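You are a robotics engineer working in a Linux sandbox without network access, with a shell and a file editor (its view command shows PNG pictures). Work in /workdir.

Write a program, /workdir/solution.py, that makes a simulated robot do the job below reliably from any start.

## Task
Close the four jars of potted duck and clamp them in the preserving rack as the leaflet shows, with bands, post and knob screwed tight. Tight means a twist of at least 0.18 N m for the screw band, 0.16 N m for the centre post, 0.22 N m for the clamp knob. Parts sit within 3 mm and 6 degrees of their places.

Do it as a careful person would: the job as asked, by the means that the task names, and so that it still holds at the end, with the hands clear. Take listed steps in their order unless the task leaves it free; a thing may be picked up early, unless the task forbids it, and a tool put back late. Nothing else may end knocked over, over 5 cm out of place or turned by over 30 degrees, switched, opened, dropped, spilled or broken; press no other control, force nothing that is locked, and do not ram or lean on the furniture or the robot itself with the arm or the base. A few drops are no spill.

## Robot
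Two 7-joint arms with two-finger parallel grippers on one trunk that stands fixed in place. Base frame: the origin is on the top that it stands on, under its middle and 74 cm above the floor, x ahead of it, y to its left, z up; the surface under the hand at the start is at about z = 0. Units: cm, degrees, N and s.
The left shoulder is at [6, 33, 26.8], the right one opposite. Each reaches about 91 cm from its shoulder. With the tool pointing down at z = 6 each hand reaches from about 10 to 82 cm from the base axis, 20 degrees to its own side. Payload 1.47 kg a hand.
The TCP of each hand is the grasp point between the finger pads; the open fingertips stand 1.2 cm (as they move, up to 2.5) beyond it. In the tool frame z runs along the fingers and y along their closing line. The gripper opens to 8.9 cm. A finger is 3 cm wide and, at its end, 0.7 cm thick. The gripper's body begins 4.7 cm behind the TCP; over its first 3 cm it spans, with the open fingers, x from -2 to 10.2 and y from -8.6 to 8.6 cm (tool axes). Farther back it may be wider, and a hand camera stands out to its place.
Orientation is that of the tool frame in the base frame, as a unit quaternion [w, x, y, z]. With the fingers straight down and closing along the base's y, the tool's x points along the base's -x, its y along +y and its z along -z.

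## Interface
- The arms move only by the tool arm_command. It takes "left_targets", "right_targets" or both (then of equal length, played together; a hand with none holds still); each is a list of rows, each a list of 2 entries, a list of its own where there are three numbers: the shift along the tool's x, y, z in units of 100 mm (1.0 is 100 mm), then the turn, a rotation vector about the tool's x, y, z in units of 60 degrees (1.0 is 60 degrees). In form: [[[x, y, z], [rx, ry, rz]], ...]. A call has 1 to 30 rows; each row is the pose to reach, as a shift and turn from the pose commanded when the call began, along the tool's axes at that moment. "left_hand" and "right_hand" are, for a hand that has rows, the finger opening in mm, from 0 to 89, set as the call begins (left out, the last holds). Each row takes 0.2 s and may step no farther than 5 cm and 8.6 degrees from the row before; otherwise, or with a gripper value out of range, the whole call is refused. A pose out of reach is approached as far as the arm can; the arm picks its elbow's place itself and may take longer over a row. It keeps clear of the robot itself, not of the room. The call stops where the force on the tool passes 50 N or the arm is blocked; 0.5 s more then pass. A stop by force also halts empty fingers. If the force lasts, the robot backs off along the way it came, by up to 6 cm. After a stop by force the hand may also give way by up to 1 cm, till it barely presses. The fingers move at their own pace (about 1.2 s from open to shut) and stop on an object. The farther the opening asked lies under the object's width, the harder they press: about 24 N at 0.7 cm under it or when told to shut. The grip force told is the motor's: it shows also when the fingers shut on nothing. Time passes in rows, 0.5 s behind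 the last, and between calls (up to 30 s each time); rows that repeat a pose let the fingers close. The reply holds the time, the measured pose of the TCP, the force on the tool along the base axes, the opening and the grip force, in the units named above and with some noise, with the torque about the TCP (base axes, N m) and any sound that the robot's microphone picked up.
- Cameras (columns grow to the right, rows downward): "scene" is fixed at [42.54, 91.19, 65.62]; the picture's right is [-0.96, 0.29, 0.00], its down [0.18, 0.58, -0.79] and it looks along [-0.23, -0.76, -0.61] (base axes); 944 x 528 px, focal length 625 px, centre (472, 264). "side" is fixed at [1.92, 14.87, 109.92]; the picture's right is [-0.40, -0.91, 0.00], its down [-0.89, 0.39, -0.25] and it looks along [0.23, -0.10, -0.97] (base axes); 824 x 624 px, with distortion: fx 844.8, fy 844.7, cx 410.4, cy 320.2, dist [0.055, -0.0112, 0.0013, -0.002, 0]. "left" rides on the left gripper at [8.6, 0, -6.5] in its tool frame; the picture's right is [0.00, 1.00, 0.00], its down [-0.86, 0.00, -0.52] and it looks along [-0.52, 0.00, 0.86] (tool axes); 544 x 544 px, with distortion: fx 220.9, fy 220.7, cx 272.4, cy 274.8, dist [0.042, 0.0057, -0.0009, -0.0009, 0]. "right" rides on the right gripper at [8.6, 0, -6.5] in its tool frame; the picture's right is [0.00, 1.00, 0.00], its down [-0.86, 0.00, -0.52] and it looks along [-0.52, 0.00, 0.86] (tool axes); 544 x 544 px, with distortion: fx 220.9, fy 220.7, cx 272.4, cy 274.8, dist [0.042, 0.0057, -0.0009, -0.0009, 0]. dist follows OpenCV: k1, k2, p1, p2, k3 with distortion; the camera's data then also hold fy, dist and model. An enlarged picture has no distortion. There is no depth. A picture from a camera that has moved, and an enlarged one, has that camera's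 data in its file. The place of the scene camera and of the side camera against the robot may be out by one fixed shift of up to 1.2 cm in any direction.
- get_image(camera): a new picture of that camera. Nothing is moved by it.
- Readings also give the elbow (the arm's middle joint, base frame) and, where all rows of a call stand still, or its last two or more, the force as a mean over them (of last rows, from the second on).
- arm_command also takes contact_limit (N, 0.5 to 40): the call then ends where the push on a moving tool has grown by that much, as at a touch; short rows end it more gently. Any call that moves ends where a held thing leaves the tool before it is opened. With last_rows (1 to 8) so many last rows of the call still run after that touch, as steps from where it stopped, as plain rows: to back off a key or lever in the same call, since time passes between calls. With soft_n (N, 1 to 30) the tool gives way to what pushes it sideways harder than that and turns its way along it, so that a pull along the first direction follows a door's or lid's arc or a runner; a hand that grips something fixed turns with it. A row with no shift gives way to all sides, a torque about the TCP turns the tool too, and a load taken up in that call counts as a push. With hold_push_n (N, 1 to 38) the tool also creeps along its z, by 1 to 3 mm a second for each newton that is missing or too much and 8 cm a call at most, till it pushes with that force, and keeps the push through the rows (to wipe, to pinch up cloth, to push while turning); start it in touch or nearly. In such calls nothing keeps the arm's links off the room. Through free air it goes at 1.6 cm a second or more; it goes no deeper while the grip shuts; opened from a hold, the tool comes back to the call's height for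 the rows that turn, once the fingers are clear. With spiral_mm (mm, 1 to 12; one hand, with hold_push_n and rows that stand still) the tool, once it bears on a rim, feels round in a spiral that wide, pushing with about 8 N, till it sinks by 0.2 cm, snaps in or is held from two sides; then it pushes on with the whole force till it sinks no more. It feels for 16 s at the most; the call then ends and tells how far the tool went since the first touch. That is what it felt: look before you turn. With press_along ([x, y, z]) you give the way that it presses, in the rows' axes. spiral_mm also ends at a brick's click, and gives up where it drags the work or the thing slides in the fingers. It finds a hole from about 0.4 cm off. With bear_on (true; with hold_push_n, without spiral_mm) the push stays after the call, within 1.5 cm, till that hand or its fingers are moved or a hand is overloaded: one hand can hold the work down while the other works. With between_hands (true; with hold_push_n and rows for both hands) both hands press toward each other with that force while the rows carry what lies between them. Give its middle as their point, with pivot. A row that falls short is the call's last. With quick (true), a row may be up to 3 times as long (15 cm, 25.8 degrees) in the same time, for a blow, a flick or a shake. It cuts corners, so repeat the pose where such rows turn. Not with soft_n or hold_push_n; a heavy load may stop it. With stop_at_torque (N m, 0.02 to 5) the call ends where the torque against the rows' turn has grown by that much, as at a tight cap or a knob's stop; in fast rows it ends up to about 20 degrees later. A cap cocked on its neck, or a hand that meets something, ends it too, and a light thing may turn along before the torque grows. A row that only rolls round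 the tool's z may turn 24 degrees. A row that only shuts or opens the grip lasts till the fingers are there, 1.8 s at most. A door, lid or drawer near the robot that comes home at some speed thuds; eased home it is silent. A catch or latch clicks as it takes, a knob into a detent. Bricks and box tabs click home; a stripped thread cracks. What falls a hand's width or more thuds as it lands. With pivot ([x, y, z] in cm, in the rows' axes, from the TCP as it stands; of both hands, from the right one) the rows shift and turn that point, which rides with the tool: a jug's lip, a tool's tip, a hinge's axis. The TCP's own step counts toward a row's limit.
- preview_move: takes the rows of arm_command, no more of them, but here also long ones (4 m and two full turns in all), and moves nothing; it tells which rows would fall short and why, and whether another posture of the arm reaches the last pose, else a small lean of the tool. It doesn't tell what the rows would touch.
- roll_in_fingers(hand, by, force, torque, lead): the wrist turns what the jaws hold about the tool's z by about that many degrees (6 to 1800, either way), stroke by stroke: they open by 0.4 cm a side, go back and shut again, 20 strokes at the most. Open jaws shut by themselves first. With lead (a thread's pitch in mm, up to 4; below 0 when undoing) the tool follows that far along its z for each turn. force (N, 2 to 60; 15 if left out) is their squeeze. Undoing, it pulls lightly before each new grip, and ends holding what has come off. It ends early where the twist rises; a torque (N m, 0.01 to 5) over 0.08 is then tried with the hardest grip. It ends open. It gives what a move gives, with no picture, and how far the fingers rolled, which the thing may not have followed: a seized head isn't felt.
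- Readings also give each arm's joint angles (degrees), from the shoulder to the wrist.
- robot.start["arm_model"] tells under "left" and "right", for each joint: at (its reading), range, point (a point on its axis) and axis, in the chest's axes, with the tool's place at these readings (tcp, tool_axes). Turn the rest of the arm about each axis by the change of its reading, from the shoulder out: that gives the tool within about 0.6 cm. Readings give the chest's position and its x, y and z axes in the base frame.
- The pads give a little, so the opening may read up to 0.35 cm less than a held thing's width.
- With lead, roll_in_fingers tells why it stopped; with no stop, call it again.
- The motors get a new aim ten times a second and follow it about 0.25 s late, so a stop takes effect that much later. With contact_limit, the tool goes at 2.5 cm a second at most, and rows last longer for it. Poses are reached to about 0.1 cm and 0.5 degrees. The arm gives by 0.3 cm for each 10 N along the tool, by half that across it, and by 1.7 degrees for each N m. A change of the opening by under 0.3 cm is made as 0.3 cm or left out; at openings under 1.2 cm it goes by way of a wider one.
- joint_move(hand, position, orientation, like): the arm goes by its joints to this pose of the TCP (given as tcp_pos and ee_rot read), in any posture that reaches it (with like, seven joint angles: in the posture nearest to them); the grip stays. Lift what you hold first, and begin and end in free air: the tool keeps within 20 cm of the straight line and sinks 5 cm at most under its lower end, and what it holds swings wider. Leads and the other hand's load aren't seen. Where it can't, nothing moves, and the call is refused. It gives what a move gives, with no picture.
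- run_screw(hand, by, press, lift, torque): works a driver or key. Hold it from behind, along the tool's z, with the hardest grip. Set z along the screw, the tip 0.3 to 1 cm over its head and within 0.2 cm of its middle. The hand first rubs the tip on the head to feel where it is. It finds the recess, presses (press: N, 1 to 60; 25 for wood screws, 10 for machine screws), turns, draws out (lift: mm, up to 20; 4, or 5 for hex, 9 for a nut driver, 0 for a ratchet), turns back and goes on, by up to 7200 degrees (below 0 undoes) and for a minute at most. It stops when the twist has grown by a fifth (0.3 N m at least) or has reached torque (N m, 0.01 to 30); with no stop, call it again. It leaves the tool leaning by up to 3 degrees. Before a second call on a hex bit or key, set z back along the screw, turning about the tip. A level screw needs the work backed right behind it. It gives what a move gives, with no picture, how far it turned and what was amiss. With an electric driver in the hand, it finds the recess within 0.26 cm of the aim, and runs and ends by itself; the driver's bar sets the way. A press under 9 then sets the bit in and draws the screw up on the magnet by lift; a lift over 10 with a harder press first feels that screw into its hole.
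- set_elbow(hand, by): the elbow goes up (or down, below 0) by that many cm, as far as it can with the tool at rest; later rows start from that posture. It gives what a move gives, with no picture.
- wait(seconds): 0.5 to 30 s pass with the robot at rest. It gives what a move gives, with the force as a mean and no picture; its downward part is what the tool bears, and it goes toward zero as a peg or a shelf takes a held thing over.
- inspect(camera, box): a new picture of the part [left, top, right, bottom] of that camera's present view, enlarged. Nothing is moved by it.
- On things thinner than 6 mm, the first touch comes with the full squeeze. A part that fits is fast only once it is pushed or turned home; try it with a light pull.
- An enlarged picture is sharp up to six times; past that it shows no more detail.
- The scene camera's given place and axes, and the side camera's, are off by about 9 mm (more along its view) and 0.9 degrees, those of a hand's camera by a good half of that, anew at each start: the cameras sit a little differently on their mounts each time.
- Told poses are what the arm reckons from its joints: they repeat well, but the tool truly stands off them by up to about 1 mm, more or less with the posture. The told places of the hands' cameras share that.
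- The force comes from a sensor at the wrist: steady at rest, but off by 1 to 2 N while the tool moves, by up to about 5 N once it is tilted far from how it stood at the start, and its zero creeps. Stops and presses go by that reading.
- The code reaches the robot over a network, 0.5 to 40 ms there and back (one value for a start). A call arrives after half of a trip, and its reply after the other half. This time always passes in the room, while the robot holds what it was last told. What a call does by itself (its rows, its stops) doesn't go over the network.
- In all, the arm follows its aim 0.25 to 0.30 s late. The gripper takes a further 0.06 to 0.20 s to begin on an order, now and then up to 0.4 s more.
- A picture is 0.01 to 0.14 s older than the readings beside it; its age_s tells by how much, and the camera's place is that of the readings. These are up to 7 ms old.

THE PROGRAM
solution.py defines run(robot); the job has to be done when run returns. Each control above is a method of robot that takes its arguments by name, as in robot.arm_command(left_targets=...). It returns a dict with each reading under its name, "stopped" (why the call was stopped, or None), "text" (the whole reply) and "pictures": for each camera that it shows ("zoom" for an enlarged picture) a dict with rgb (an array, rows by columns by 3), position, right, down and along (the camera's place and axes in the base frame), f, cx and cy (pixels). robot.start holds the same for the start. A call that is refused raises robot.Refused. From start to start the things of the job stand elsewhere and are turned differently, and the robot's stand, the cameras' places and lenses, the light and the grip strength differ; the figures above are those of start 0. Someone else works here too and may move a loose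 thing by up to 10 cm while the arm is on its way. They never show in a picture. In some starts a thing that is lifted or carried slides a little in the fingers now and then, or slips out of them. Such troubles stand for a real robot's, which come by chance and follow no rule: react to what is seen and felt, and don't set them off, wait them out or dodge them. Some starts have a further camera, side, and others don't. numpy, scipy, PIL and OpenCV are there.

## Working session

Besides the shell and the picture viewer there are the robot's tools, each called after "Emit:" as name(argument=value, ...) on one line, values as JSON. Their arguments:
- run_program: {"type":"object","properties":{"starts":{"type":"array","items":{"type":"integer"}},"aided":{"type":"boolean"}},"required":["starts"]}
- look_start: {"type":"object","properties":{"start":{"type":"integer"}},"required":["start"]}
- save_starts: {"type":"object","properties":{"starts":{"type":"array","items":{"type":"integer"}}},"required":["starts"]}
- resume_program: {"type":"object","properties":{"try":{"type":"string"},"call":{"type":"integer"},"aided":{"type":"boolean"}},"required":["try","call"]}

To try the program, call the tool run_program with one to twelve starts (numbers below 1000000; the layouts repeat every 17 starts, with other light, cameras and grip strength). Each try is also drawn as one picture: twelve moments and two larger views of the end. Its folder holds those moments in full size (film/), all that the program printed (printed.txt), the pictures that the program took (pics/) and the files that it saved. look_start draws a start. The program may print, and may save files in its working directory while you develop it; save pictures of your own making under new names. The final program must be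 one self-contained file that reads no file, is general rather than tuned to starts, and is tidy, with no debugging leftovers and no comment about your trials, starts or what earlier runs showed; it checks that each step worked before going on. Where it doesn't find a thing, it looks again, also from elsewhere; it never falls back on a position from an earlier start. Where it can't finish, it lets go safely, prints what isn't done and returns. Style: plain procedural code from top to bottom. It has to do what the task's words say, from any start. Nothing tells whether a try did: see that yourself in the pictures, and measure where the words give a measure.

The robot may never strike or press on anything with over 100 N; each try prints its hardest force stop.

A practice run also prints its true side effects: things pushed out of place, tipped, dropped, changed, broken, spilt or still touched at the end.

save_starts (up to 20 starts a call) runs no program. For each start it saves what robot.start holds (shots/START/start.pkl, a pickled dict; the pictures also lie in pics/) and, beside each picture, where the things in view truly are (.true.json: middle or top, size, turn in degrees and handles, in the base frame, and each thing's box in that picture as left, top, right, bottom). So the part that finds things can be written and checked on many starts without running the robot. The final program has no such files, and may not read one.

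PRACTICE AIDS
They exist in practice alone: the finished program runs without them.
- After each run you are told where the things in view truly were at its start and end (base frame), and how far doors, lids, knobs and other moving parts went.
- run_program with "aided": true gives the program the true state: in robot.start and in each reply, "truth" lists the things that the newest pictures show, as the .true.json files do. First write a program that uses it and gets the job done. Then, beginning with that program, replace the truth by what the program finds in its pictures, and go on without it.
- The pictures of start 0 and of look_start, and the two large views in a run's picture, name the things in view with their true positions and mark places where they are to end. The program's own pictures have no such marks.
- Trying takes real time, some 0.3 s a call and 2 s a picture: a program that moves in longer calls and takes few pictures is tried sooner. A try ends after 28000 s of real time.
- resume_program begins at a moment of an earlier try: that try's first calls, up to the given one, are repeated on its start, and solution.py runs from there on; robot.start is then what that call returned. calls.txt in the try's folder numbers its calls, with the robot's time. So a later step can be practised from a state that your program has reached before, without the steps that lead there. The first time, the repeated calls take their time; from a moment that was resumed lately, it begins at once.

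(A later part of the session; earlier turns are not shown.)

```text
truly, at the start (base frame, cm): preserving rack middle [33.4, 10.7, 1.0], turned -96.0 degrees; potted duck jar middle [24.0, 47.8, 4.5], turned 78.0 degrees; glass lid middle [26.1, -8.5, 1.6], turned 174.0 degrees; potted duck jar middle [46.8, 38.5, 4.1], turned -179.0 degrees; glass lid middle [17.1, -19.5, 0.7], turned 30.0 degrees; potted duck jar middle [32.6, 50.5, 4.5], turned 150.0 degrees; glass lid middle [24.9, -28.7, 1.6], turned 180.0 degrees; potted duck jar middle [21.1, 35.5, 4.2], turned -170.0 degrees; glass lid middle [11.7, -6.7, 0.7], turned 96.0 degrees; hold-down cross middle [51.3, -25.4, 1.8], turned 167.0 degrees; screw band middle [33.2, -6.0, 2.0], turned 90.0 degrees; screw band middle [33.2, -13.8, 2.0], turned 90.0 degrees; screw band middle [33.2, -21.6, 2.0], turned 90.0 degrees; screw band middle [37.6, -32.5, 2.0], turned 149.0 degrees; centre post middle [40.6, 47.0, 6.4], turned 85.0 degrees; clamp knob middle [39.1, -25.0, 2.0], turned 0.0 degrees
truly, at the end (base frame, cm): preserving rack middle [33.3, 10.7, 1.0], turned -96.0 degrees; potted duck jar middle [28.5, 6.9, 4.2], turned -16.0 degrees; glass lid middle [38.2, 14.6, 7.9], turned 95.0 degrees; potted duck jar middle [29.6, 15.5, 4.2], turned -4.0 degrees; glass lid middle [37.2, 6.1, 7.9], turned -140.0 degrees; potted duck jar middle [38.2, 14.6, 4.2], turned -64.0 degrees; glass lid middle [29.6, 15.4, 7.9], turned 40.0 degrees; potted duck jar middle [37.2, 6.1, 4.2], turned 29.0 degrees; glass lid middle [28.5, 7.0, 7.9], turned -163.0 degrees; hold-down cross middle [33.4, 10.7, 9.7], turned -9.0 degrees; screw band middle [37.2, 6.1, 7.7], turned 125.0 degrees; screw band middle [28.5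, 6.9, 7.7], turned -98.0 degrees; screw band middle [29.6, 15.5, 7.7], turned -84.0 degrees; screw band middle [38.2, 14.6, 7.7], turned 20.0 degrees; centre post middle [33.3, 10.7, 6.2], turned 27.0 degrees; clamp knob middle [33.3, 10.7, 11.6], turned -146.0 degrees
-----------------------------------------------------------------------------------------------------------------------------------------------------------------------------------------------------------------------------------------------------------------------------------------------------------------------------------------------------------------------------------------------------------------------------------------------------------------------------------------------------------------------------------------------------------------------------------------------------------------------------------------------------------------------------------------------------------------------------------------------------------------------------------------------------------------------------------------------------------------------------------------------------------------------------------------------------------------------------------------------------------------------------------------------------------------------------------------------------------------------------------------------------------------------------------------------------------------------------------------------------------------------------------------------------------------------------------------------------------------------------------------------------------------------------------------------------------------------------------------------------------------------------------------------------------------------------------------------------------------------------------------------------------------------------------------------------------------------------------------------------------------------------------------------------------------------------------------------------------------------------------------------------------------------------------------------------------------------------------------------------------------------------------------------------------------------------------------------------------------------------------------------------------------------------------------------------------------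----------------------------------------------------------------------------------------------------------------------------------------------------------------------------------------------------------------------------------------------------------------------------------------------------------------------------------------------------------------------------------

start 131: the program ran to its end; ended at 1889 s after 927 calls; force stops 0; side effects: none; picture: runs/031_start131/film.png
truly, at the start (base frame, cm): preserving rack middle [31.0, 36.0, 1.0], turned -89.0 degrees; potted duck jar middle [38.9, 66.3, 4.5], turned -150.0 degrees; glass lid middle [21.2, 19.0, 1.6], turned -90.0 degrees; potted duck jar middle [25.3, 74.7, 4.5], turned -65.0 degrees; glass lid middle [20.1, 4.9, 1.6], turned 37.0 degrees; potted duck jar middle [41.9, 75.1, 4.1], turned -42.0 degrees; glass lid middle [1.1, 18.1, 0.7], turned 156.0 degrees; potted duck jar middle [22.2, 52.7, 4.5], turned 160.0 degrees; glass lid middle [10.8, 3.6, 0.7], turned 2.0 degrees; hold-down cross middle [38.8, 14.0, 1.8], turned -90.0 degrees; screw band middle [28.2, 19.0, 2.0], turned 90.0 degrees; screw band middle [28.2, 11.2, 2.0], turned 90.0 degrees; screw band middle [28.2, 3.4, 2.0], turned 90.0 degrees; screw band middle [29.7, -4.3, 2.0], turned 35.0 degrees; centre post middle [34.8, 73.0, 6.4], turned 90.0 degrees; clamp knob middle [46.8, -7.6, 1.1], turned -14.0 degrees
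truly, at the end (base frame, cm): preserving rack middle [31.0, 36.0, 1.0], turned -91.0 degrees; potted duck jar middle [26.9, 40.4, 4.2], turned -106.0 degrees; glass lid middle [26.9, 40.4, 7.9], turned -152.0 degrees; potted duck jar middle [35.4, 40.3, 4.2], turned -108.0 degrees; glass lid middle [35.3, 40.2, 7.9], turned -50.0 degrees; potted duck jar middle [26.7, 31.7, 4.2], turned -117.0 degrees; glass lid middle [35.3, 31.6, 7.9], turned -156.0 degrees; potted duck jar middle [35.3, 31.6, 4.2], turned 70.0 degrees; hold-down cross middle [31.1, 36.0, 9.7], turned 88.0 degrees; screw band middle [26.9, 40.4, 7.7], turned -50.0 degrees; screw band middle [35.3, 31.6, 7.7], turned 176.0 degrees; screw band middle [35.4, 40.3, 7.7], turned 177.0 degrees; screw band middle [26.7, 31.7, 7.7], turned 150.0 degrees; centre post middle [31.0, 36.0, 6.2], turned -115.0 degrees; clamp knob middle [31.0, 36.0, 11.6], turned 14.0 degrees; green napkin middle [28.9, -83.9, 1.5], its own corners [[31.9, -78.8, 0.1], [38.3, -85.0, 0.1], [29.3, -96.4, 0.1], [18.1, -76.9, 0.1]], 35% lying open
----------------------------------------------------------------------------------------------------------------------------------------------------------------------------------------------------------------------------------------------------------------------------------------------------------------------------------------------------------------------------------------------------------------------------------------------------------------------------------------------------------------------------------------------------------------------------------------------------------------------------------------------------------------------------------------------------------------------------------------------------------------------------------------------------------------------------------------------------------------------------------------------------------------------------------------------------------------------------------------------------------------------------------------------------------------------------------------------------------------------------------------------------------------------------------------------------------------------------------------------------------------------------------------------------------------------------------------------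-----------------------------------------------------------------------------------------------------------------------------------------------------------------------------------------------------------------------------------------------------------------------------------------------------------------------------------------------------------------------------------------------------------------------------------------------------------------------------------------------------------------------------------------------------------------------------------------------------------------------------------------------------------------------------------------------------------------------------------------------------------------------------------------------------------------------------------------------------------------------------------------------------------------------------------------------------------------------------------------------------------------------------------------------------------------------------------------------------------------------------------------------------------------------------------------------------------------------------------------------------

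start 132: the program ran to its end; ended at 1712 s after 803 calls; force stops 0; side effects: none; picture: runs/031_start132/film.png
truly, at the start (base frame, cm): preserving rack middle [34.2, 13.5, 1.0], turned -96.0 degrees; potted duck jar middle [21.0, 42.7, 4.1], turned -40.0 degrees; glass lid middle [23.3, -13.2, 1.6], turned -6.0 degrees; potted duck jar middle [24.5, 31.6, 4.5], turned -141.0 degrees; glass lid middle [2.8, -9.8, 0.7], turned 72.0 degrees; potted duck jar middle [35.9, 37.8, 4.5], turned 77.0 degrees; glass lid middle [12.9, -23.9, 0.7], turned 13.0 degrees; potted duck jar middle [34.1, 52.9, 4.2], turned -81.0 degrees; glass lid middle [26.2, -29.4, 1.6], turned -90.0 degrees; hold-down cross middle [43.8, -11.0, 1.8], turned -90.0 degrees; screw band middle [33.2, -6.0, 2.0], turned 90.0 degrees; screw band middle [47.6, -22.6, 2.0], turned -118.0 degrees; screw band middle [36.1, -24.4, 2.0], turned 106.0 degrees; screw band middle [33.3, -33.8, 1.8], turned 160.0 degrees; centre post middle [39.8, 48.0, 6.4], turned 90.0 degrees; clamp knob middle [44.7, -29.6, 2.0], turned -16.0 degrees
truly, at the end (base frame, cm): preserving rack middle [34.3, 13.5, 1.0], turned -96.0 degrees; potted duck jar middle [38.1, 8.8, 4.2], turned 152.0 degrees; glass lid middle [39.0, 17.5, 7.9], turned 93.0 degrees; potted duck jar middle [29.6, 9.8, 4.2], turned 2.0 degrees; glass lid middle [29.6, 9.8, 7.9], turned 139.0 degrees; potted duck jar middle [39.0, 17.4, 4.2], turned -74.0 degrees; glass lid middle [38.1, 8.8, 7.9], turned -85.0 degrees; potted duck jar middle [30.4, 18.3, 4.2], turned -134.0 degrees; glass lid middle [30.4, 18.3, 7.9], turned 132.0 degrees; hold-down cross middle [34.3, 13.5, 9.7], turned -96.0 degrees; screw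 band middle [29.6, 9.8, 7.7], turned -58.0 degrees; screw band middle [30.4, 18.3, 7.7], turned -111.0 degrees; screw band middle [39.0, 17.4, 7.7], turned 96.0 degrees; screw band middle [38.1, 8.8, 7.7], turned -151.0 degrees; centre post middle [34.3, 13.5, 6.2], turned 27.0 degrees; clamp knob middle [34.2, 13.5, 11.6], turned -44.0 degrees
------------------------------------------------------------------------------------------------------------------------------------------------------------------------------------------------------------------------------------------------------------------------------------------------------------------------------------------------------------------------------------------------------------------------------------------------------------------------------------------------------------------------------------------------------------------------------------------------------------------------------------------------------------------------------------------------------------------------------------------------------------------------------------------------------------------------------------------------------------------------------------------------------------------------------------------------------------------------------------------------------------------------------------------------------------------------------------------------------------------------------------------------------------------------------------------------------------------------------------------------------------------------------------------------------------------------------------------------------------------------------------------------------------------------------------------------------------------------------------------------------------------------------------------------------------------------------------------------------------------------------------------------------------------------------------------------------------------------------------------------------------------------------------------------------------------------------------------------------------------------------------------------------------------------------------------------------------------------------------------------------------------------------------------------------------------------------------------------------------------------------------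---------------------------------------------------------------------------------------------------------------------------------------------------------------------------------------------------------------------------------------------------------------------------------------------------------------------------------------------------------------------------------------------------------------------------------------------------------------

start 133: the program ran to its end; ended at 1747 s after 863 calls; force stops 0; side effects: none; picture: runs/031_start133/film.png
truly, at the start (base frame, cm): preserving rack middle [35.4, 22.8, 1.0], turned 12.0 degrees; potted duck jar middle [30.1, 42.8, 4.5], turned -172.0 degrees; glass lid middle [22.2, 1.5, 1.3], turned -4.0 degrees; potted duck jar middle [21.4, 43.3, 4.2], turned -173.0 degrees; glass lid middle [16.8, -8.6, 0.7], turned 166.0 degrees; potted duck jar middle [43.1, 48.5, 4.5], turned -166.0 degrees; glass lid middle [25.8, -5.3, 1.6], turned 17.0 degrees; potted duck jar middle [34.0, 61.2, 4.5], turned -166.0 degrees; glass lid middle [13.0, -18.0, 0.7], turned -75.0 degrees; hold-down cross middle [43.8, -1.0, 1.8], turned -90.0 degrees; screw band middle [33.2, 4.0, 2.0], turned 90.0 degrees; screw band middle [50.2, -17.3, 2.0], turned -51.0 degrees; screw band middle [33.2, -11.6, 2.0], turned 90.0 degrees; screw band middle [33.2, -19.4, 2.0], turned 90.0 degrees; centre post middle [39.8, 58.0, 6.4], turned 90.0 degrees; clamp knob middle [42.1, -17.4, 2.0], turned 140.0 degrees
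truly, at the end (base frame, cm): preserving rack middle [35.4, 22.8, 1.0], turned 12.0 degrees; potted duck jar middle [30.4, 26.2, 4.2], turned 124.0 degrees; glass lid middle [32.2, 17.7, 7.9], turned 174.0 degrees; potted duck jar middle [40.6, 19.6, 4.2], turned 16.0 degrees; glass lid middle [30.4, 26.2, 7.9], turned 132.0 degrees; potted duck jar middle [38.8, 28.0, 4.2], turned 119.0 degrees; glass lid middle [38.8, 27.9, 7.9], turned 93.0 degrees; potted duck jar middle [32.2, 17.8, 4.2], turned 13.0 degrees; glass lid middle [40.6, 19.6, 7.9], turned 130.0 degrees; hold-down cross middle [35.5, 22.8, 9.7], turned -169.0 degrees; screw band middle [40.6, 19.6, 7.7], turned -68.0 degrees; screw band middle [38.8, 28.0, 7.7], turned 5.0 degrees; screw band middle [32.2, 17.8, 7.7], turned 69.0 degrees; screw band middle [30.4, 26.2, 7.7], turned -158.0 degrees; centre post middle [35.4, 22.8, 6.2], turned 119.0 degrees; clamp knob middle [35.4, 22.8, 11.6], turned 73.0 degrees
-------------------------------------------------------------------------------------------------------------------------------------------------------------------------------------------------------------------------------------------------------------------------------------------------------------------------------------------------------------------------------------------------------------------------------------------------------------------------------------------------------------------------------------------------------------------------------------------------------------------------------------------------------------------------------------------------------------------------------------------------------------------------------------------------------------------------------------------------------------------------------------------------------------------------------------------------------------------------------------------------------------------------------------------------------------------------------------------------------------------------------------------------------------------------------------------------------------------------------------------------------------------------------------------------------------------------------------------------------------------------------------------------------------------------------------------------------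--------------------------------------------------------------------------------------------------------------------------------------------------------------------------------------------------------------------------------------------------------------------------------------------------------------------------------------------------------------------------------------------------------------------------------------------------------------------------------------------------------------------------------------------------------------------------------------------------------------------------------------------------------------------------------------------------------------------------------------------------------------------------------------------------------------------------------------------------------------------------------------------------------------------------------------------------------------------------------------------------------------------------------------------------------------------------------------------------------------------------------------------

start 134: the program ran to its end; ended at 1733 s after 819 calls; force stops 0; side effects: none; picture: runs/031_start134/film.png
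truly, at the start (base frame, cm): preserving rack middle [34.2, 20.9, 1.0], turned -98.0 degrees; potted duck jar middle [28.3, 54.2, 4.5], turned -132.0 degrees; glass lid middle [18.6, 5.5, 0.7], turned -89.0 degrees; potted duck jar middle [21.1, 44.9, 4.1], turned -175.0 degrees; glass lid middle [25.9, -1.7, 1.6], turned 53.0 degrees; potted duck jar middle [46.3, 49.4, 4.2], turned 14.0 degrees; glass lid middle [8.3, -5.4, 0.7], turned 156.0 degrees; potted duck jar middle [44.4, 41.4, 4.5], turned 88.0 degrees; glass lid middle [15.9, -21.7, 0.7], turned 153.0 degrees; hold-down cross middle [44.0, -2.0, 1.8], turned -89.0 degrees; screw band middle [33.3, 2.9, 2.0], turned 91.0 degrees; screw band middle [33.5, -4.9, 2.0], turned 91.0 degrees; screw band middle [47.4, -23.6, 2.0], turned -20.0 degrees; screw band middle [33.7, -20.5, 2.0], turned 91.0 degrees; centre post middle [39.8, 58.0, 6.4], turned 90.0 degrees; clamp knob middle [40.9, -12.5, 2.0], turned -55.0 degrees
truly, at the end (base frame, cm): preserving rack middle [34.1, 20.9, 1.0], turned -98.0 degrees; potted duck jar middle [30.4, 25.7, 4.2], turned -62.0 degrees; glass lid middle [30.4, 25.8, 7.9], turned -75.0 degrees; potted duck jar middle [37.7, 16.1, 4.2], turned 29.0 degrees; glass lid middle [38.8, 24.5, 7.9], turned -87.0 degrees; potted duck jar middle [29.2, 17.3, 4.2], turned -96.0 degrees; glass lid middle [37.7, 16.1, 7.9], turned 61.0 degrees; potted duck jar middle [38.9, 24.5, 4.2], turned -8.0 degrees; glass lid middle [29.2, 17.3, 7.9], turned -2.0 degrees; hold-down cross middle [34.2, 20.9, 9.7], turned 173.0 degrees; screw band middle [29.2, 17.3, 7.7], turned 155.0 degrees; screw band middle [37.7, 16.1, 7.7], turned 37.0 degrees; screw band middle [30.4, 25.7, 7.7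], turned 30.0 degrees; screw band middle [38.9, 24.5, 7.7], turned 169.0 degrees; centre post middle [34.1, 20.9, 6.2], turned 11.0 degrees; clamp knob middle [34.1, 20.9, 11.6], turned -85.0 degrees
---------------------------------------------------------------------------------------------------------------------------------------------------------------------------------------------------------------------------------------------------------------------------------------------------------------------------------------------------------------------------------------------------------------------------------------------------------------------------------------------------------------------------------------------------------------------------------------------------------------------------------------------------------------------------------------------------------------------------------------------------------------------------------------------------------------------------------------------------------------------------------------------------------------------------------------------------------------------------------------------------------------------------------------------------------------------------------------------------------------------------------------------------------------------------------------------------------------------------------------------------------------------------------------------------------------------------------------------------------------------------------------------------------------------------------------------------------------------------------------------------------------------------------------------------------------------------------------------------------------------------------------------------------------------------------------------------------------------------------------------------------------------------------------------------------------------------------------------------------------------------------------------------------------------------------------------------------------------------------------------------------------------------------------------------------------------------------------------------------------------------------------------------------------------------------------------------------------------------------------------------------------------------------------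------------------------------------------------------------------------------------------------------------------------------------------------------------------------------------------------------------------------------------------------------------------------------------------------------------

start 135: the program ran to its end; ended at 1824 s after 887 calls; force stops 0; side effects: none; picture: runs/031_start135/film.png
truly, at the start (base frame, cm): preserving rack middle [34.7, 20.7, 1.0], turned -91.0 degrees; potted duck jar middle [21.2, 55.4, 4.2], turned -132.0 degrees; glass lid middle [11.6, 4.9, 0.7], turned 125.0 degrees; potted duck jar middle [26.3, 40.7, 4.5], turned 2.0 degrees; glass lid middle [20.9, -11.9, 0.8], turned 123.0 degrees; potted duck jar middle [42.0, 49.3, 4.5], turned 125.0 degrees; glass lid middle [26.2, 3.1, 1.6], turned 38.0 degrees; potted duck jar middle [33.1, 41.6, 4.5], turned 176.0 degrees; glass lid middle [9.0, -19.6, 0.7], turned 2.0 degrees; hold-down cross middle [43.8, -1.0, 1.8], turned -90.0 degrees; screw band middle [44.3, -24.0, 1.7], turned -20.0 degrees; screw band middle [33.2, -3.8, 2.0], turned 90.0 degrees; screw band middle [33.2, -11.6, 2.0], turned 90.0 degrees; screw band middle [27.3, -23.4, 1.9], turned 48.0 degrees; centre post middle [39.8, 58.0, 6.4], turned 90.0 degrees; clamp knob middle [43.3, -12.0, 2.0], turned 132.0 degrees
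truly, at the end (base frame, cm): preserving rack middle [34.6, 20.7, 1.0], turned -91.0 degrees; potted duck jar middle [30.4, 25.1, 4.2], turned 36.0 degrees; glass lid middle [30.3, 16.5, 7.9], turned 70.0 degrees; potted duck jar middle [39.0, 16.4, 4.2], turned -139.0 degrees; glass lid middle [30.4, 25.1, 7.9], turned 22.0 degrees; potted duck jar middle [39.1, 25.0, 4.2], turned 99.0 degrees; glass lid middle [39.0, 25.0, 7.9], turned 70.0 degrees; potted duck jar middle [30.4, 16.6, 4.2], turned -2.0 degrees; glass lid middle [39.0, 16.4, 7.9], turned -166.0 degrees; hold-down cross middle [34.7, 20.8, 9.7], turned -90.0 degrees; screw band middle [30.4, 16.6, 7.7], turned -83.0 degrees; screw band middle [30.4, 25.1, 7.7], turned -151.0 degrees; screw band middle [39.1, 25.0, 7.7], turned -76.0 degrees; screw band middle [39.0, 16.4, 7.8], turned -69.0 degrees; centre post middle [34.6, 20.7, 6.2], turned 81.0 degrees; clamp knob middle [34.6, 20.8, 11.6], turned 59.0 degrees
------------------------------------------------------------------------------------------------------------------------------------------------------------------------------------------------------------------------------------------------------------------------------------------------------------------------------------------------------------------------------------------------------------------------------------------------------------------------------------------------------------------------------------------------------------------------------------------------------------------------------------------------------------------------------------------------------------------------------------------------------------------------------------------------------------------------------------------------------------------------------------------------------------------------------------------------------------------------------------------------------------------------------------------------------------------------------------------------------------------------------------------------------------------------------------------------------------------------------------------------------------------------------------------------------------------------------------------------------------------------------------------------------------------------------------------------------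---------------------------------------------------------------------------------------------------------------------------------------------------------------------------------------------------------------------------------------------------------------------------------------------------------------------------------------------------------------------------------------------------------------------------------------------------------------------------------------------------------------------------------------------------------------------------------------------------------------------------------------------------------------------------------------------------------------------------------------------------------------------------------------------------------------------------------------------------------------------------------------------------------------------------------------------------------------------------------------------------------------------------------------------------------------------------------------------------------------------------------------------

start 136: the program ran to its end; ended at 1710 s after 802 calls; force stops 0; side effects: none; picture: runs/031_start136/film.png
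truly, at the start (base frame, cm): preserving rack middle [31.8, 17.0, 1.0], turned -80.0 degrees; potted duck jar middle [19.6, 44.8, 4.5], turned -24.0 degrees; glass lid middle [15.9, -2.9, 0.8], turned -113.0 degrees; potted duck jar middle [23.8, 35.9, 4.5], turned 32.0 degrees; potted duck jar middle [35.7, 37.2, 4.5], turned 81.0 degrees; glass lid middle [21.2, -16.6, 1.6], turned -90.0 degrees; potted duck jar middle [20.3, 53.6, 4.5], turned 46.0 degrees; glass lid middle [13.0, -14.0, 0.7], turned 157.0 degrees; hold-down cross middle [38.8, -6.0, 1.8], turned -90.0 degrees; screw band middle [28.2, -1.0, 2.0], turned 90.0 degrees; screw band middle [28.2, -8.8, 2.0], turned 90.0 degrees; screw band middle [28.9, -21.0, 2.0], turned -159.0 degrees; screw band middle [40.0, -29.0, 1.7], turned -127.0 degrees; centre post middle [35.4, 53.7, 6.4], turned 84.0 degrees; clamp knob middle [27.4, -29.3, 1.1], turned -120.0 degrees; potted duck leaflet middle [57.7, 19.8, 13.3], turned -88.0 degrees
truly, at the end (base frame, cm): preserving rack middle [31.7, 16.9, 1.0], turned -80.0 degrees; potted duck jar middle [28.2, 11.8, 4.2], turned 80.0 degrees; glass lid middle [26.7, 20.4, 7.9], turned -82.0 degrees; potted duck jar middle [36.7, 13.4, 4.2], turned -102.0 degrees; potted duck jar middle [35.2, 21.8, 4.2], turned -71.0 degrees; glass lid middle [35.2, 21.9, 7.9], turned 58.0 degrees; potted duck jar middle [26.6, 20.4, 4.2], turned -135.0 degrees; glass lid middle [28.1, 11.8, 7.9], turned -54.0 degrees; hold-down cross middle [31.7, 16.9, 9.7], turned -171.0 degrees; screw band middle [26.6, 20.4, 7.7], turned -50.0 degrees; screw band middle [28.2, 11.8, 7.7], turned -65.0 degrees; screw band middle [35.2, 21.8, 7.7], turned 164.0 degrees; screw band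 middle [36.7, 13.4, 7.7], turned 124.0 degrees; centre post middle [31.7, 16.9, 6.2], turned 44.0 degrees; clamp knob middle [31.7, 16.9, 11.6], turned 19.0 degrees; blue tea towel middle [27.4, -43.9, 2.7], its own corners [[16.8, -36.9, 0.1], [30.3, -44.3, 0.1], [41.4, -42.5, 0.4], [18.0, -41.0, 3.8]], 15% lying open
--------------------------------------------------------------------------------------------------------------------------------------------------------------------------------------------------------------------------------------------------------------------------------------------------------------------------------------------------------------------------------------------------------------------------------------------------------------------------------------------------------------------------------------------------------------------------------------------------------------------------------------------------------------------------------------------------------------------------------------------------------------------------------------------------------------------------------------------------------------------------------------------------------------------------------------------------------------------------------------------------------------------------------------------------------------------------------------------------------------------------------------------------------------------------------------------------------------------------------------------------------------------------------------------------------------------------------------------------------------------------------------------------------------------------------------------------------------------------------------------------------------------------------------------------------------------------------------------------------------------------------------------------------------------------------------------------------------------------------------------------------------------------------------------------------------------------------------------------------------------------------------------------------------------------------------------------------------------------------------------------------------------------------------------------------------------------------------------------------------------------------------------------------------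-------------------------------------------------------------------------------------------------------------------------------------------------------------------------------------------------------------------------------------------------------------------------------------------------------------------------------------------------------------------------------------------------------------------------------------
```

```bash
cd /workdir; cat dev/summ.py; for s in $(seq 125 136); do echo "== $s"; grep -c "" runs/031_start$s/printed.txt; grep -h "Not done\|Stopped\|REFUSED\|False" runs/031_start$s/printed.txt | cut -c1-200 | head -8; done; ls runs/031_start126
```

```text
import re,sys,ast,numpy as np
for f in sys.argv[1:]:
    L=open(f).read().split('\n'); print('==',f)
    out=[];i=0
    while i<len(L):
        l=L[i]
        m=re.match(r'\[ *(\d+)\] >> twist_tight (\w+) (\w+)',l)
        if m:
            tz=[];grips=0
            while '<< twist_tight' not in L[i]:
                mm=re.search(r'Tz (-?[\d.]+)',L[i])
                if mm: tz.append(float(mm[1]))
                grips+= "_hand'" in L[i]
                i+=1
            out.append('%s %s %s n%d g%d T%.2f(%s)'%(m[1],m[2][0],m[3],len(tz),grips,max(tz)-tz[0],' '.join('%.2f'%(t-tz[0]) for t in tz[-4:]))+('' if 'True' in L[i] else ' FALSE'))
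        i+=1
    print('  '+'\n  '.join(out))
    for l in L:
        if re.search(r'False$|REFUSED|left the tool|heard|blocked|spiral|Stopped|Not done|Traceback|put_down \w|>> find_rack|DIFF|stops so far: [1-9].*STOP',l) or ('STOP' in l and not re.search('as much as was asked|twist at the wrist|too hard',l)):
            print('   !',l[:60],'...',l[-130:] if len(l)>190 else l[60:])
== 125
1101
[1252] REFUSED joint_move {'hand': 'left', 'position': [21.3, 13.0, 22.0], 'orientation': [-0.04601285864587552, 0.7910838807302764, 0.05996512486426099, 0.6070200114394699], 'like': [45.4, -63.3, 71.
[1253] REFUSED joint_move {'hand': 'left', 'position': [21.3, 13.0, 22.0], 'orientation': [-0.04601285864587552, 0.7910838807302764, 0.05996512486426099, 0.6070200114394699], 'like': [45.4, -63.3, 71.
== 126
1077
[ 780] << pick_up False
== 127
1090
[ 545] << pick_up False
== 128
1176
[ 214] << set_on False
[ 596] << pick_up False
== 129
1037
== 130
1136
[ 538] << pick_up False
== 131
1209
[ 526] << pick_up False
[1493] REFUSED joint_move {'hand': 'left', 'position': [27.3, 52.9, 32.0], 'orientation': [-0.12926427761369697, 0.7301674569171784, 0.4878973528220113, -0.4605457680854131], 'like': [-96.4, 28.0, 79.
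== 132
1081
[1436] << set_on False
== 133
1136
== 134
1111
[ 640] << pick_up False
[1460] << set_on False
== 135
1171
[ 683] << pick_up False
[1170] << set_on False
== 136
1077
calls.txt
film
film.png
fit001_rack.jpg
fit002_rack.jpg
fit003_rack.jpg
fit004_rack.jpg
fit005_rack.jpg
fit006_rack.jpg
fit007_rack.jpg
fit008_rack.jpg
fit009_rack.jpg
fit010_rack.jpg
fit011_rack.jpg
fit012_rack.jpg
fit013_cross.jpg
fit014_cross.jpg
fit015_knob.jpg
fit016_knob.jpg
fit017_band.jpg
fit018_band.jpg
fit019_band.jpg
fit020_band.jpg
fit021_band.jpg
fit022_band.jpg
fit023_band.jpg
fit024_band.jpg
fit025_jar.jpg
fit026_jar.jpg
fit027_jar.jpg
fit028_jar.jpg
fit029_jar.jpg
fit030_jar.jpg
fit031_jar.jpg
fit032_jar.jpg
fit033_jar.jpg
fit034_jar.jpg
fit035_lid.jpg
fit036_lid.jpg
fit037_lid.jpg
fit038_lid.jpg
fit039_lid.jpg
fit040_lid.jpg
fit041_lid.jpg
fit042_lid.jpg
fit043_lid.jpg
fit044_lid.jpg
fit045_lid.jpg
fit046_lid.jpg
fit047_lid.jpg
fit048_lid.jpg
fit049_lid.jpg
fit050_lid.jpg
fit051_post.jpg
fit052_post.jpg
fit053_post.jpg
fit054_post.jpg
fit055_post.jpg
fit056_post.jpg
fit057_post.jpg
fit058_post.jpg
fit059_band.jpg
fit060_band.jpg
fit061_lid.jpg
fit062_lid.jpg
fit063_lid.jpg
fit064_lid.jpg
fit065_lid.jpg
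fit066_lid.jpg
fit067_lid.jpg
fit068_lid.jpg
fit069_post.jpg
fit070_post.jpg
fit071_post.jpg
fit072_post.jpg
fit073_post.jpg
fit074_post.jpg
fit075_post.jpg
fit076_post.jpg
fit077_post.jpg
fit078_post.jpg
fit079_post.jpg
fit080_post.jpg
fit081_lid.jpg
fit082_lid.jpg
fit083_lid.jpg
fit084_lid.jpg
fit085_lid.jpg
fit086_lid.jpg
fit087_lid.jpg
fit088_lid.jpg
fit089_post.jpg
fit090_post.jpg
fit091_post.jpg
fit092_post.jpg
fit093_post.jpg
fit094_post.jpg
fit095_lid.jpg
fit096_lid.jpg
fit097_lid.jpg
fit098_lid.jpg
fit099_lid.jpg
fit100_lid.jpg
fit101_post.jpg
fit102_post.jpg
fit103_post.jpg
fit104_post.jpg
fit105_post.jpg
fit106_post.jpg
fit107_post.jpg
fit108_post.jpg
fit109_post.jpg
fit110_rack.jpg
fit111_post.jpg
fit112_post.jpg
fit113_post.jpg
fit114_post.jpg
fit115_post.jpg
fit116_post.jpg
fit117_post.jpg
fit118_jar.jpg
fit119_jar.jpg
fit120_jar.jpg
fit121_jar.jpg
fit122_jar.jpg
fit123_rack.jpg
fit124_jar.jpg
fit125_jar.jpg
fit126_jar.jpg
fit127_jar.jpg
fit128_jar.jpg
fit129_jar.jpg
fit130_jar.jpg
fit131_jar.jpg
fit132_rack.jpg
fit133_jar.jpg
fit134_jar.jpg
fit135_jar.jpg
fit136_jar.jpg
fit137_jar.jpg
fit138_jar.jpg
fit139_jar.jpg
fit140_jar.jpg
fit141_rack.jpg
fit142_jar.jpg
fit143_jar.jpg
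fit144_jar.jpg
fit145_jar.jpg
fit146_jar.jpg
fit147_jar.jpg
fit148_jar.jpg
fit149_jar.jpg
fit150_rack.jpg
fit151_jar.jpg
fit152_jar.jpg
fit153_jar.jpg
fit154_lid.jpg
fit155_lid.jpg
fit156_lid.jpg
fit157_lid.jpg
fit158_lid.jpg
fit159_jar.jpg
fit160_lid.jpg
fit161_lid.jpg
fit162_lid.jpg
fit163_lid.jpg
fit164_lid.jpg
fit165_lid.jpg
fit166_lid.jpg
fit167_lid.jpg
fit168_jar.jpg
fit169_lid.jpg
fit170_lid.jpg
fit171_lid.jpg
fit172_lid.jpg
fit173_lid.jpg
fit174_lid.jpg
fit175_lid.jpg
fit176_lid.jpg
fit177_jar.jpg
fit178_lid.jpg
fit179_lid.jpg
fit180_lid.jpg
fit181_lid.jpg
fit182_lid.jpg
fit183_lid.jpg
fit184_lid.jpg
fit185_lid.jpg
fit186_jar.jpg
fit187_lid.jpg
fit188_lid.jpg
fit189_lid.jpg
fit190_band.jpg
fit191_band.jpg
fit192_band.jpg
fit193_band.jpg
fit194_band.jpg
fit195_band.jpg
fit196_band.jpg
fit197_band.jpg
fit198_band.jpg
fit199_band.jpg
fit200_band.jpg
fit201_band.jpg
fit202_lid.jpg
fit203_band.jpg
fit204_band.jpg
fit205_band.jpg
fit206_band.jpg
fit207_band.jpg
fit208_band.jpg
fit209_band.jpg
fit210_band.jpg
fit211_band.jpg
fit212_band.jpg
fit213_band.jpg
fit214_band.jpg
fit215_lid.jpg
fit216_band.jpg
fit217_band.jpg
fit218_band.jpg
fit219_band.jpg
fit220_band.jpg
fit221_band.jpg
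fit222_band.jpg
fit223_band.jpg
fit224_band.jpg
fit225_band.jpg
fit226_band.jpg
fit227_band.jpg
fit228_lid.jpg
fit229_band.jpg
fit230_band.jpg
fit231_band.jpg
fit232_band.jpg
fit233_band.jpg
fit234_band.jpg
fit235_band.jpg
fit236_band.jpg
fit237_band.jpg
fit238_band.jpg
fit239_band.jpg
fit240_band.jpg
fit241_lid.jpg
fit242_band.jpg
fit243_band.jpg
fit244_band.jpg
fit245_band.jpg
fit246_band.jpg
fit247_band.jpg
fit248_band.jpg
fit249_band.jpg
fit250_band.jpg
fit251_band.jpg
fit252_band.jpg
fit253_band.jpg
fit254_band.jpg
fit255_band.jpg
fit256_band.jpg
fit257_band.jpg
fit258_band.jpg
fit259_band.jpg
fit260_band.jpg
fit261_band.jpg
fit262_band.jpg
fit263_band.jpg
fit264_band.jpg
fit265_band.jpg
fit266_band.jpg
fit267_band.jpg
fit268_band.jpg
fit269_cross.jpg
fit270_cross.jpg
fit271_cross.jpg
fit272_cross.jpg
fit273_cross.jpg
fit274_post.jpg
fit275_cross.jpg
fit276_cross.jpg
fit277_cross.jpg
fit278_knob.jpg
fit279_knob.jpg
fit280_knob.jpg
fit281_knob.jpg
fit282_knob.jpg
fit283_cross.jpg
fit284_knob.jpg
fit285_knob.jpg
fit286_knob.jpg
fit287_knob.jpg
fit288_knob.jpg
fit289_knob.jpg
fit290_knob.jpg
pics
printed.txt
solution.py
```

```bash
cd /workdir && cat dev/trace.py; python dev/summ.py runs/031_start1*/printed.txt 2>&1 | cut -c1-260 | head -90
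```

```text
# ================= development tracing =================
import pickle, time, traceback
np.set_printoptions(precision=2, suppress=True, linewidth=200)
_t = dict(n=0)
def _log(*a): print('[%4.0f]' % rig['now']['time_s'], *a, flush=True)
def _pose(p): return '%s lean %.1f' % (p[:3, 3], lean(p))
def _draw(view, kind, pose, name):
    im = (255 * (view['rgb'][:, :, ::-1] / 255.) ** 0.8).astype(np.uint8).copy()
    for u in pixels(view, pose, outline(LOOKS[kind], (inv(pose) @ view['pose'])[:3, 3])[0]):
        cv2.circle(im, (int(u[0]), int(u[1])), 1, (255, 0, 255), -1)
    cv2.imwrite(name + '.jpg', im, [1, 85])
def _things():
    for t in things: _log('   thing', t['kind'], 'fitted' if t['fitted'] else '', (t['pose'] @ up(PARTS[t['kind']]['body'][-1][2] / 2 if PARTS[t['kind']]['body'] else 0))[:3, 3], 'lean %.0f score %.2f' % (lean(t['pose']), t['score']))
_order = order
def order(control, **a):
    try: s = _order(control, **a)
    except Exception as e:
        _log('REFUSED', control, {k: np.round(v, 1).tolist() if k in ('position', 'like') else v for k, v in a.items() if 'targets' not in k}, str(e)[:200]); raise
    n = rig['now']; h = a.get('hand') or ('left' if 'left_targets' in a else 'right')
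    skip = ('time_s', 'left_', 'right_', 'chest')
    ex = ' | '.join(l for l in n['text'].split('\n') if l and not l.startswith(skip) and 'allow a turn' not in l)
    q = np.array(n[h + '_joint angles'])
    d = ' DIFF %.0f' % np.abs(q - a['like']).max() if 'like' in a and np.abs(q - a['like']).max() > 15 else ''
    _log(control[:5], h[0], {k: v for k, v in a.items() if k not in ('hand', 'position', 'orientation', 'like') and 'targets' not in k} or '', n[h + '_tcp_pos'], 'q', q.round().astype(int).tolist(), 'gap', n[h + '_finger_gap'], 'F', n[h + '_wrist_force'], 'Tz', n[h + '_ft_torque'][2], d, 'STOP ' + s if s else '', ex[:250])
    return s
_NAMES = dict(rack='rack', post='post', jar='jar', lid='lid', band='band', cross='cross', knob='knob', leaflet='leaflet')
def enlarged(hand, box):
    r = rig['robot'].inspect(camera=hand, box=[int(edge) for edge in box]); _t['truth'] = r.get('truth')
    return r['pictures']['zoom']
def _true(kind, p):
    c = (p @ up(PARTS[kind]['body'][-1][2] / 2 if PARTS[kind]['body'] else 0))[:3, 3]
    ts = [t for t in _t.get('truth') or [] if kind in t['name']]
    if not ts: return ''
    t = min(ts, key=lambda t: norm(c - t['centre']))
    return 'TRUE off %s tilt %s yaw %s' % (np.array(t['centre']) - c, t['tilt'], t['yaw'])
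def _alltruth(tag, kinds=None):
    if 'truth' not in rig['robot'].start: return
    r = rig['robot'].get_image(camera='scene')
    _log('TRUTH', tag, [(t['name'].split()[-1], t['centre'], t.get('yaw'), t.get('tilt')) for t in r['truth'] if not kinds or t['name'].split()[-1] in kinds])
_fit = fit
def fit(view, kind, pose, spread, *a, **k):
    p, s = _fit(view, kind, pose, spread, *a, **k)
    if view['rgb'].shape[1] < 1000:
        _t['n'] += 1; d = inv(pose) @ p
        _log('  fit#%d' % _t['n'], kind, _pose(p), 'score %.2f' % s, 'delta', as_step(d), _true(kind, p)); _draw(view, kind, p, 'fit%03d_%s' % (_t['n'], kind))
    return p, s
_calibrate = calibrate
def calibrate(hand, rack):
    ok = _calibrate(hand, rack); _log('MOUNT', hand, ok, as_step(rig['mount'][hand]).round(4).tolist()); return ok

def _wrap(name, show):
    f = globals()[name]
    def g(*a, **k):
        _log('>>', name, show(*a, **k)); r = f(*a, **k)
        _log('<<', name, r if isinstance(r, (bool, np.bool_)) else '')
        if isinstance(r, (bool, np.bool_)) and not r: _alltruth(name)
        return r
    globals()[name] = g
def _wrap2(name):
    f = globals()[name]
    def g(hand, thing):
        ks = ('rack', 'post', 'knob', 'cross') if thing['kind'] != 'band' else None
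        if ks: _alltruth('before twist', ks)
        r = f(hand, thing)
        if ks: _alltruth('after twist', ks)
        return r
    globals()[name] = g
_wrap('install', lambda kind, *a, **k: kind)
_wrap('pick_up', lambda hand, thing, grip, *a: '%s %s %s pitch %.0f' % (hand, thing['kind'], _pose(thing['pose']), 180 - lean(grip)))
_wrap('set_on', lambda hand, *a: hand)
_wrap('lower_onto', lambda hand, goal: '%s goal %s' % (hand, goal[:3, 3]))
_wrap('screw_home', lambda thing: thing['kind'])
_wrap('run_down', lambda *a: '')
_wrap('tighten', lambda *a: '')
_wrap2('twist_tight')
_wrap('twist_tight', lambda hand, thing: hand + ' ' + thing['kind'])
_wrap('put_down', lambda hand: hand)
_wrap('pass_over', lambda hand: hand)
_wrap('search', lambda hand, kind: hand + ' ' + kind)
_look_for = look_for
def look_for(hand, kind):
    f = _look_for(hand, kind); _log('FINDS', hand, kind, ['%s lean %.0f %.2f %s' % (centre_of(kind, t['pose']), lean(t['pose']), t['score'], _true(kind, t['pose'])) for t in f]); return f
_wrap('find_rack_again', lambda: '')
_wrap('gone_down', lambda *a: '')
_wrap('steady', lambda hand, *a: hand)
_wrap('look_around', lambda hand, kinds: '%s %s' % (hand, kinds))
_run = run
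def run(robot):
    import sys
    try: _run(robot)
    except Exception: traceback.print_exc(file=sys.stdout)
    _things(); print('-' * 2600)
== runs/031_start125/printed.txt
  362 l post n3 g1 T0.24(0.00 0.02 0.24)
  1232 r band n4 g1 T0.39(0.00 0.00 0.22 0.39)
  1295 r band n4 g1 T0.34(0.00 0.03 0.22 0.34)
  1353 l band n4 g1 T0.33(0.00 0.03 0.20 0.33)
  1404 l band n4 g1 T0.29(0.00 -0.03 0.25 0.29)
  1697 l knob n16 g1 T0.34(0.31 0.23 0.30 0.34)
   ! [1252] REFUSED joint_move {'hand': 'left', 'position': [21.3 ... 996512486426099, 0.6070200114394699], 'like': [45.4, -63.3, 71.4, 170.2, -18.1, 60.7, 108.5]} it found no way there; nothing moved
   ! [1253] REFUSED joint_move {'hand': 'left', 'position': [21.3 ... 996512486426099, 0.6070200114394699], 'like': [45.4, -63.3, 71.4, 170.2, -18.1, 60.7, 108.5]} it found no way there; nothing moved
   ! [1427] joint r  [27.98, -74.0, 36.01] q [-69, -2, 7, 98, 0,  ... 84, 0] gap 7.19 F [0.3, 0.4, 0.1] Tz -0.01  DIFF 15  
   ! [1451] joint r  [27.98, -74.0, 36.0] q [-69, -2, 7, 98, 0, 8 ... 4, 0] gap 7.19 F [0.4, 0.6, 0.3] Tz -0.01  DIFF 15  
== runs/031_start126/printed.txt
  348 r post n6 g1 T0.28(0.21 0.23 0.21 0.28)
  1228 r band n4 g1 T0.31(0.00 -0.03 0.12 0.31)
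  1282 r band n4 g1 T0.39(0.00 -0.01 0.17 0.39)
  1338 l band n4 g1 T0.29(0.00 0.00 0.09 0.29)
  1386 l band n4 g1 T0.51(0.00 0.02 0.13 0.51)
  1667 l knob n24 g3 T0.33(0.00 0.22 0.27 0.33)
   ! [ 780] << pick_up False ... 
   ! [ 897] joint r  [50.05, -20.29, 22.07] q [-9, -2, 24, 120, 1 ... , 61, -15] gap 5.73 F [0.1, 0.0, 0.8] Tz 0.01  DIFF 22  
== runs/031_start127/printed.txt
  349 l post n4 g1 T0.24(0.00 -0.01 0.17 0.24)
  1259 r band n8 g1 T0.31(0.15 0.07 0.23 0.31)
  1319 r band n4 g1 T0.37(0.00 0.08 0.18 0.37)
  1376 l band n6 g1 T0.36(0.18 0.18 0.26 0.36)
  1429 l band n7 g1 T0.39(0.14 0.06 0.22 0.39)
  1719 l knob n11 g1 T0.32(0.25 0.22 0.23 0.32)
   ! [ 545] arm_c l  [25.03, 39.89, 20.4] q [-20, -40, -9, 153, 5 ... ose is now the measured one stopped in row 4 (left hand): the held thing left the tool; the commanded pose is now the measured one
   ! [ 545] << pick_up False ... 
== runs/031_start128/printed.txt
  488 r post n23 g3 T0.24(0.00 0.00 0.17 0.24)
  1376 r band n4 g1 T0.31(0.00 0.03 0.17 0.31)
  1429 r band n9 g1 T0.31(0.19 0.07 0.09 0.31)
  1490 l band n4 g1 T0.30(0.00 -0.01 0.16 0.30)
  1540 l band n8 g1 T0.36(0.14 0.12 0.21 0.36)
  1831 r knob n5 g1 T0.32(-0.01 0.30 0.22 0.32)
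   ! [ 214] joint l  [36.52, 6.26, 22.04] q [43, -12, -1, 131, -1 ... s now the measured one heard: thud | stopped (left hand): the held thing left the tool; the commanded pose is now the measured one
   ! [ 214] << set_on False ... 
   ! [ 362] arm_c l {'hold_push_n': 6, 'spiral_mm': 3, 'press_alo ... 03] | stopped in row 3 (left hand): it sank and bears again, or is held from two sides; the commanded pose is now the measured one
   ! [ 596] << pick_up False ... 
   ! [ 994] joint l  [27.97, 74.02, 36.0] q [-35, -2, -26, 98, -1 ... , 85, 1] gap 6.28 F [-0.8, -0.4, 0.4] Tz -0.01  DIFF 17  
== runs/031_start129/printed.txt
  348 r post n3 g1 T0.24(0.00 -0.02 0.24)
  1227 r band n3 g1 T0.27(0.00 -0.04 0.27)
  1279 r band n4 g1 T0.33(0.00 0.01 0.19 0.33)
  1336 l band n5 g1 T0.43(0.01 0.09 0.08 0.43)
  1389 l band n4 g1 T0.33(0.00 0.05 0.24 0.33)
  1676 r knob n3 g1 T0.34(0.00 -0.03 0.34)
== runs/031_start130/printed.txt
  358 r post n6 g1 T0.24(0.17 0.21 0.21 0.24)
  1268 r band n4 g1 T0.40(0.00 0.00 0.24 0.40)
  1321 r band n4 g1 T0.39(0.00 0.07 0.19 0.39)
  1379 l band n4 g1 T0.35(0.00 -0.06 0.17 0.35)
  1430 l band n4 g1 T0.35(0.00 0.06 0.19 0.35)
  1720 r knob n42 g5 T0.31(-0.02 -0.07 0.28 0.31)
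   ! [ 538] << pick_up False ... 
== runs/031_start131/printed.txt
  357 l post n74 g7 T0.21(0.06 0.04 0.00 -0.01)
  1390 r band n4 g1 T0.31(0.00 -0.01 0.21 0.31)
  1443 r band n8 g1 T0.32(0.16 0.05 0.18 0.32)
  1510 l band n4 g1 T0.30(0.00 -0.07 0.16 0.30)
  1559 l band n5 g1 T0.35(-0.11 0.05 0.21 0.35)
  1840 l knob n31 g3 T0.34(0.11 0.16 0.22 0.34)
   ! [ 526] << pick_up False ... 
   ! [1493] REFUSED joint_move {'hand': 'left', 'position': [27.3 ... 878973528220113, -0.4605457680854131], 'like': [-96.4, 28.0, 79.2, 98.0, -21.2, 134.7, 57.5]} it found no way there; nothing moved
== runs/031_start132/printed.txt
  350 l post n4 g1 T0.28(0.00 -0.02 0.17 0.28)
  1205 r band n4 g1 T0.30(0.00 0.00 0.14 0.30)
  1260 r band n7 g1 T0.32(0.21 0.18 0.16 0.32)
  1321 l band n4 g1 T0.28(0.00 0.00 0.17 0.28)
  1372 l band n3 g1 T0.26(0.00 -0.08 0.26)
  1700 l knob n3 g1 T0.32(0.00 -0.01 0.32)
   ! [1436] << set_on False ... 
== runs/031_start133/printed.txt
  356 r post n74 g7 T0.21(0.06 0.05 0.01 -0.01)
  1302 r band n4 g1 T0.32(0.00 -0.07 0.14 0.32)
  1355 r band n4 g1 T0.33(0.00 0.04 0.20 0.33)
  1411 l band n5 g1 T0.44(-0.08 0.22 0.20 0.44)
  1459 l band n6 g1 T0.28(0.09 0.14 0.15 0.28)
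  1736 l knob n3 g1 T0.42(0.00 -0.03 0.42)
== runs/031_start134/printed.txt
  351 l post n4 g1 T0.26(0.00 -0.01 0.17 0.26)
  1230 r band n4 g1 T0.39(0.00 -0.09 0.23 0.39)
  1281 r band n4 g1 T0.33(0.00 0.02 0.16 0.33)
  1338 r band n4 g1 T0.43(0.00 -0.03 0.09 0.43)
  1395 l band n4 g1 T0.34(0.00 0.07 0.21 0.34)
  1718 r knob n3 g1 T0.34(0.00 0.00 0.34)
   ! [ 640] << pick_up False ... 
   ! [1460] << set_on False ... 
== runs/031_start135/printed.txt
```

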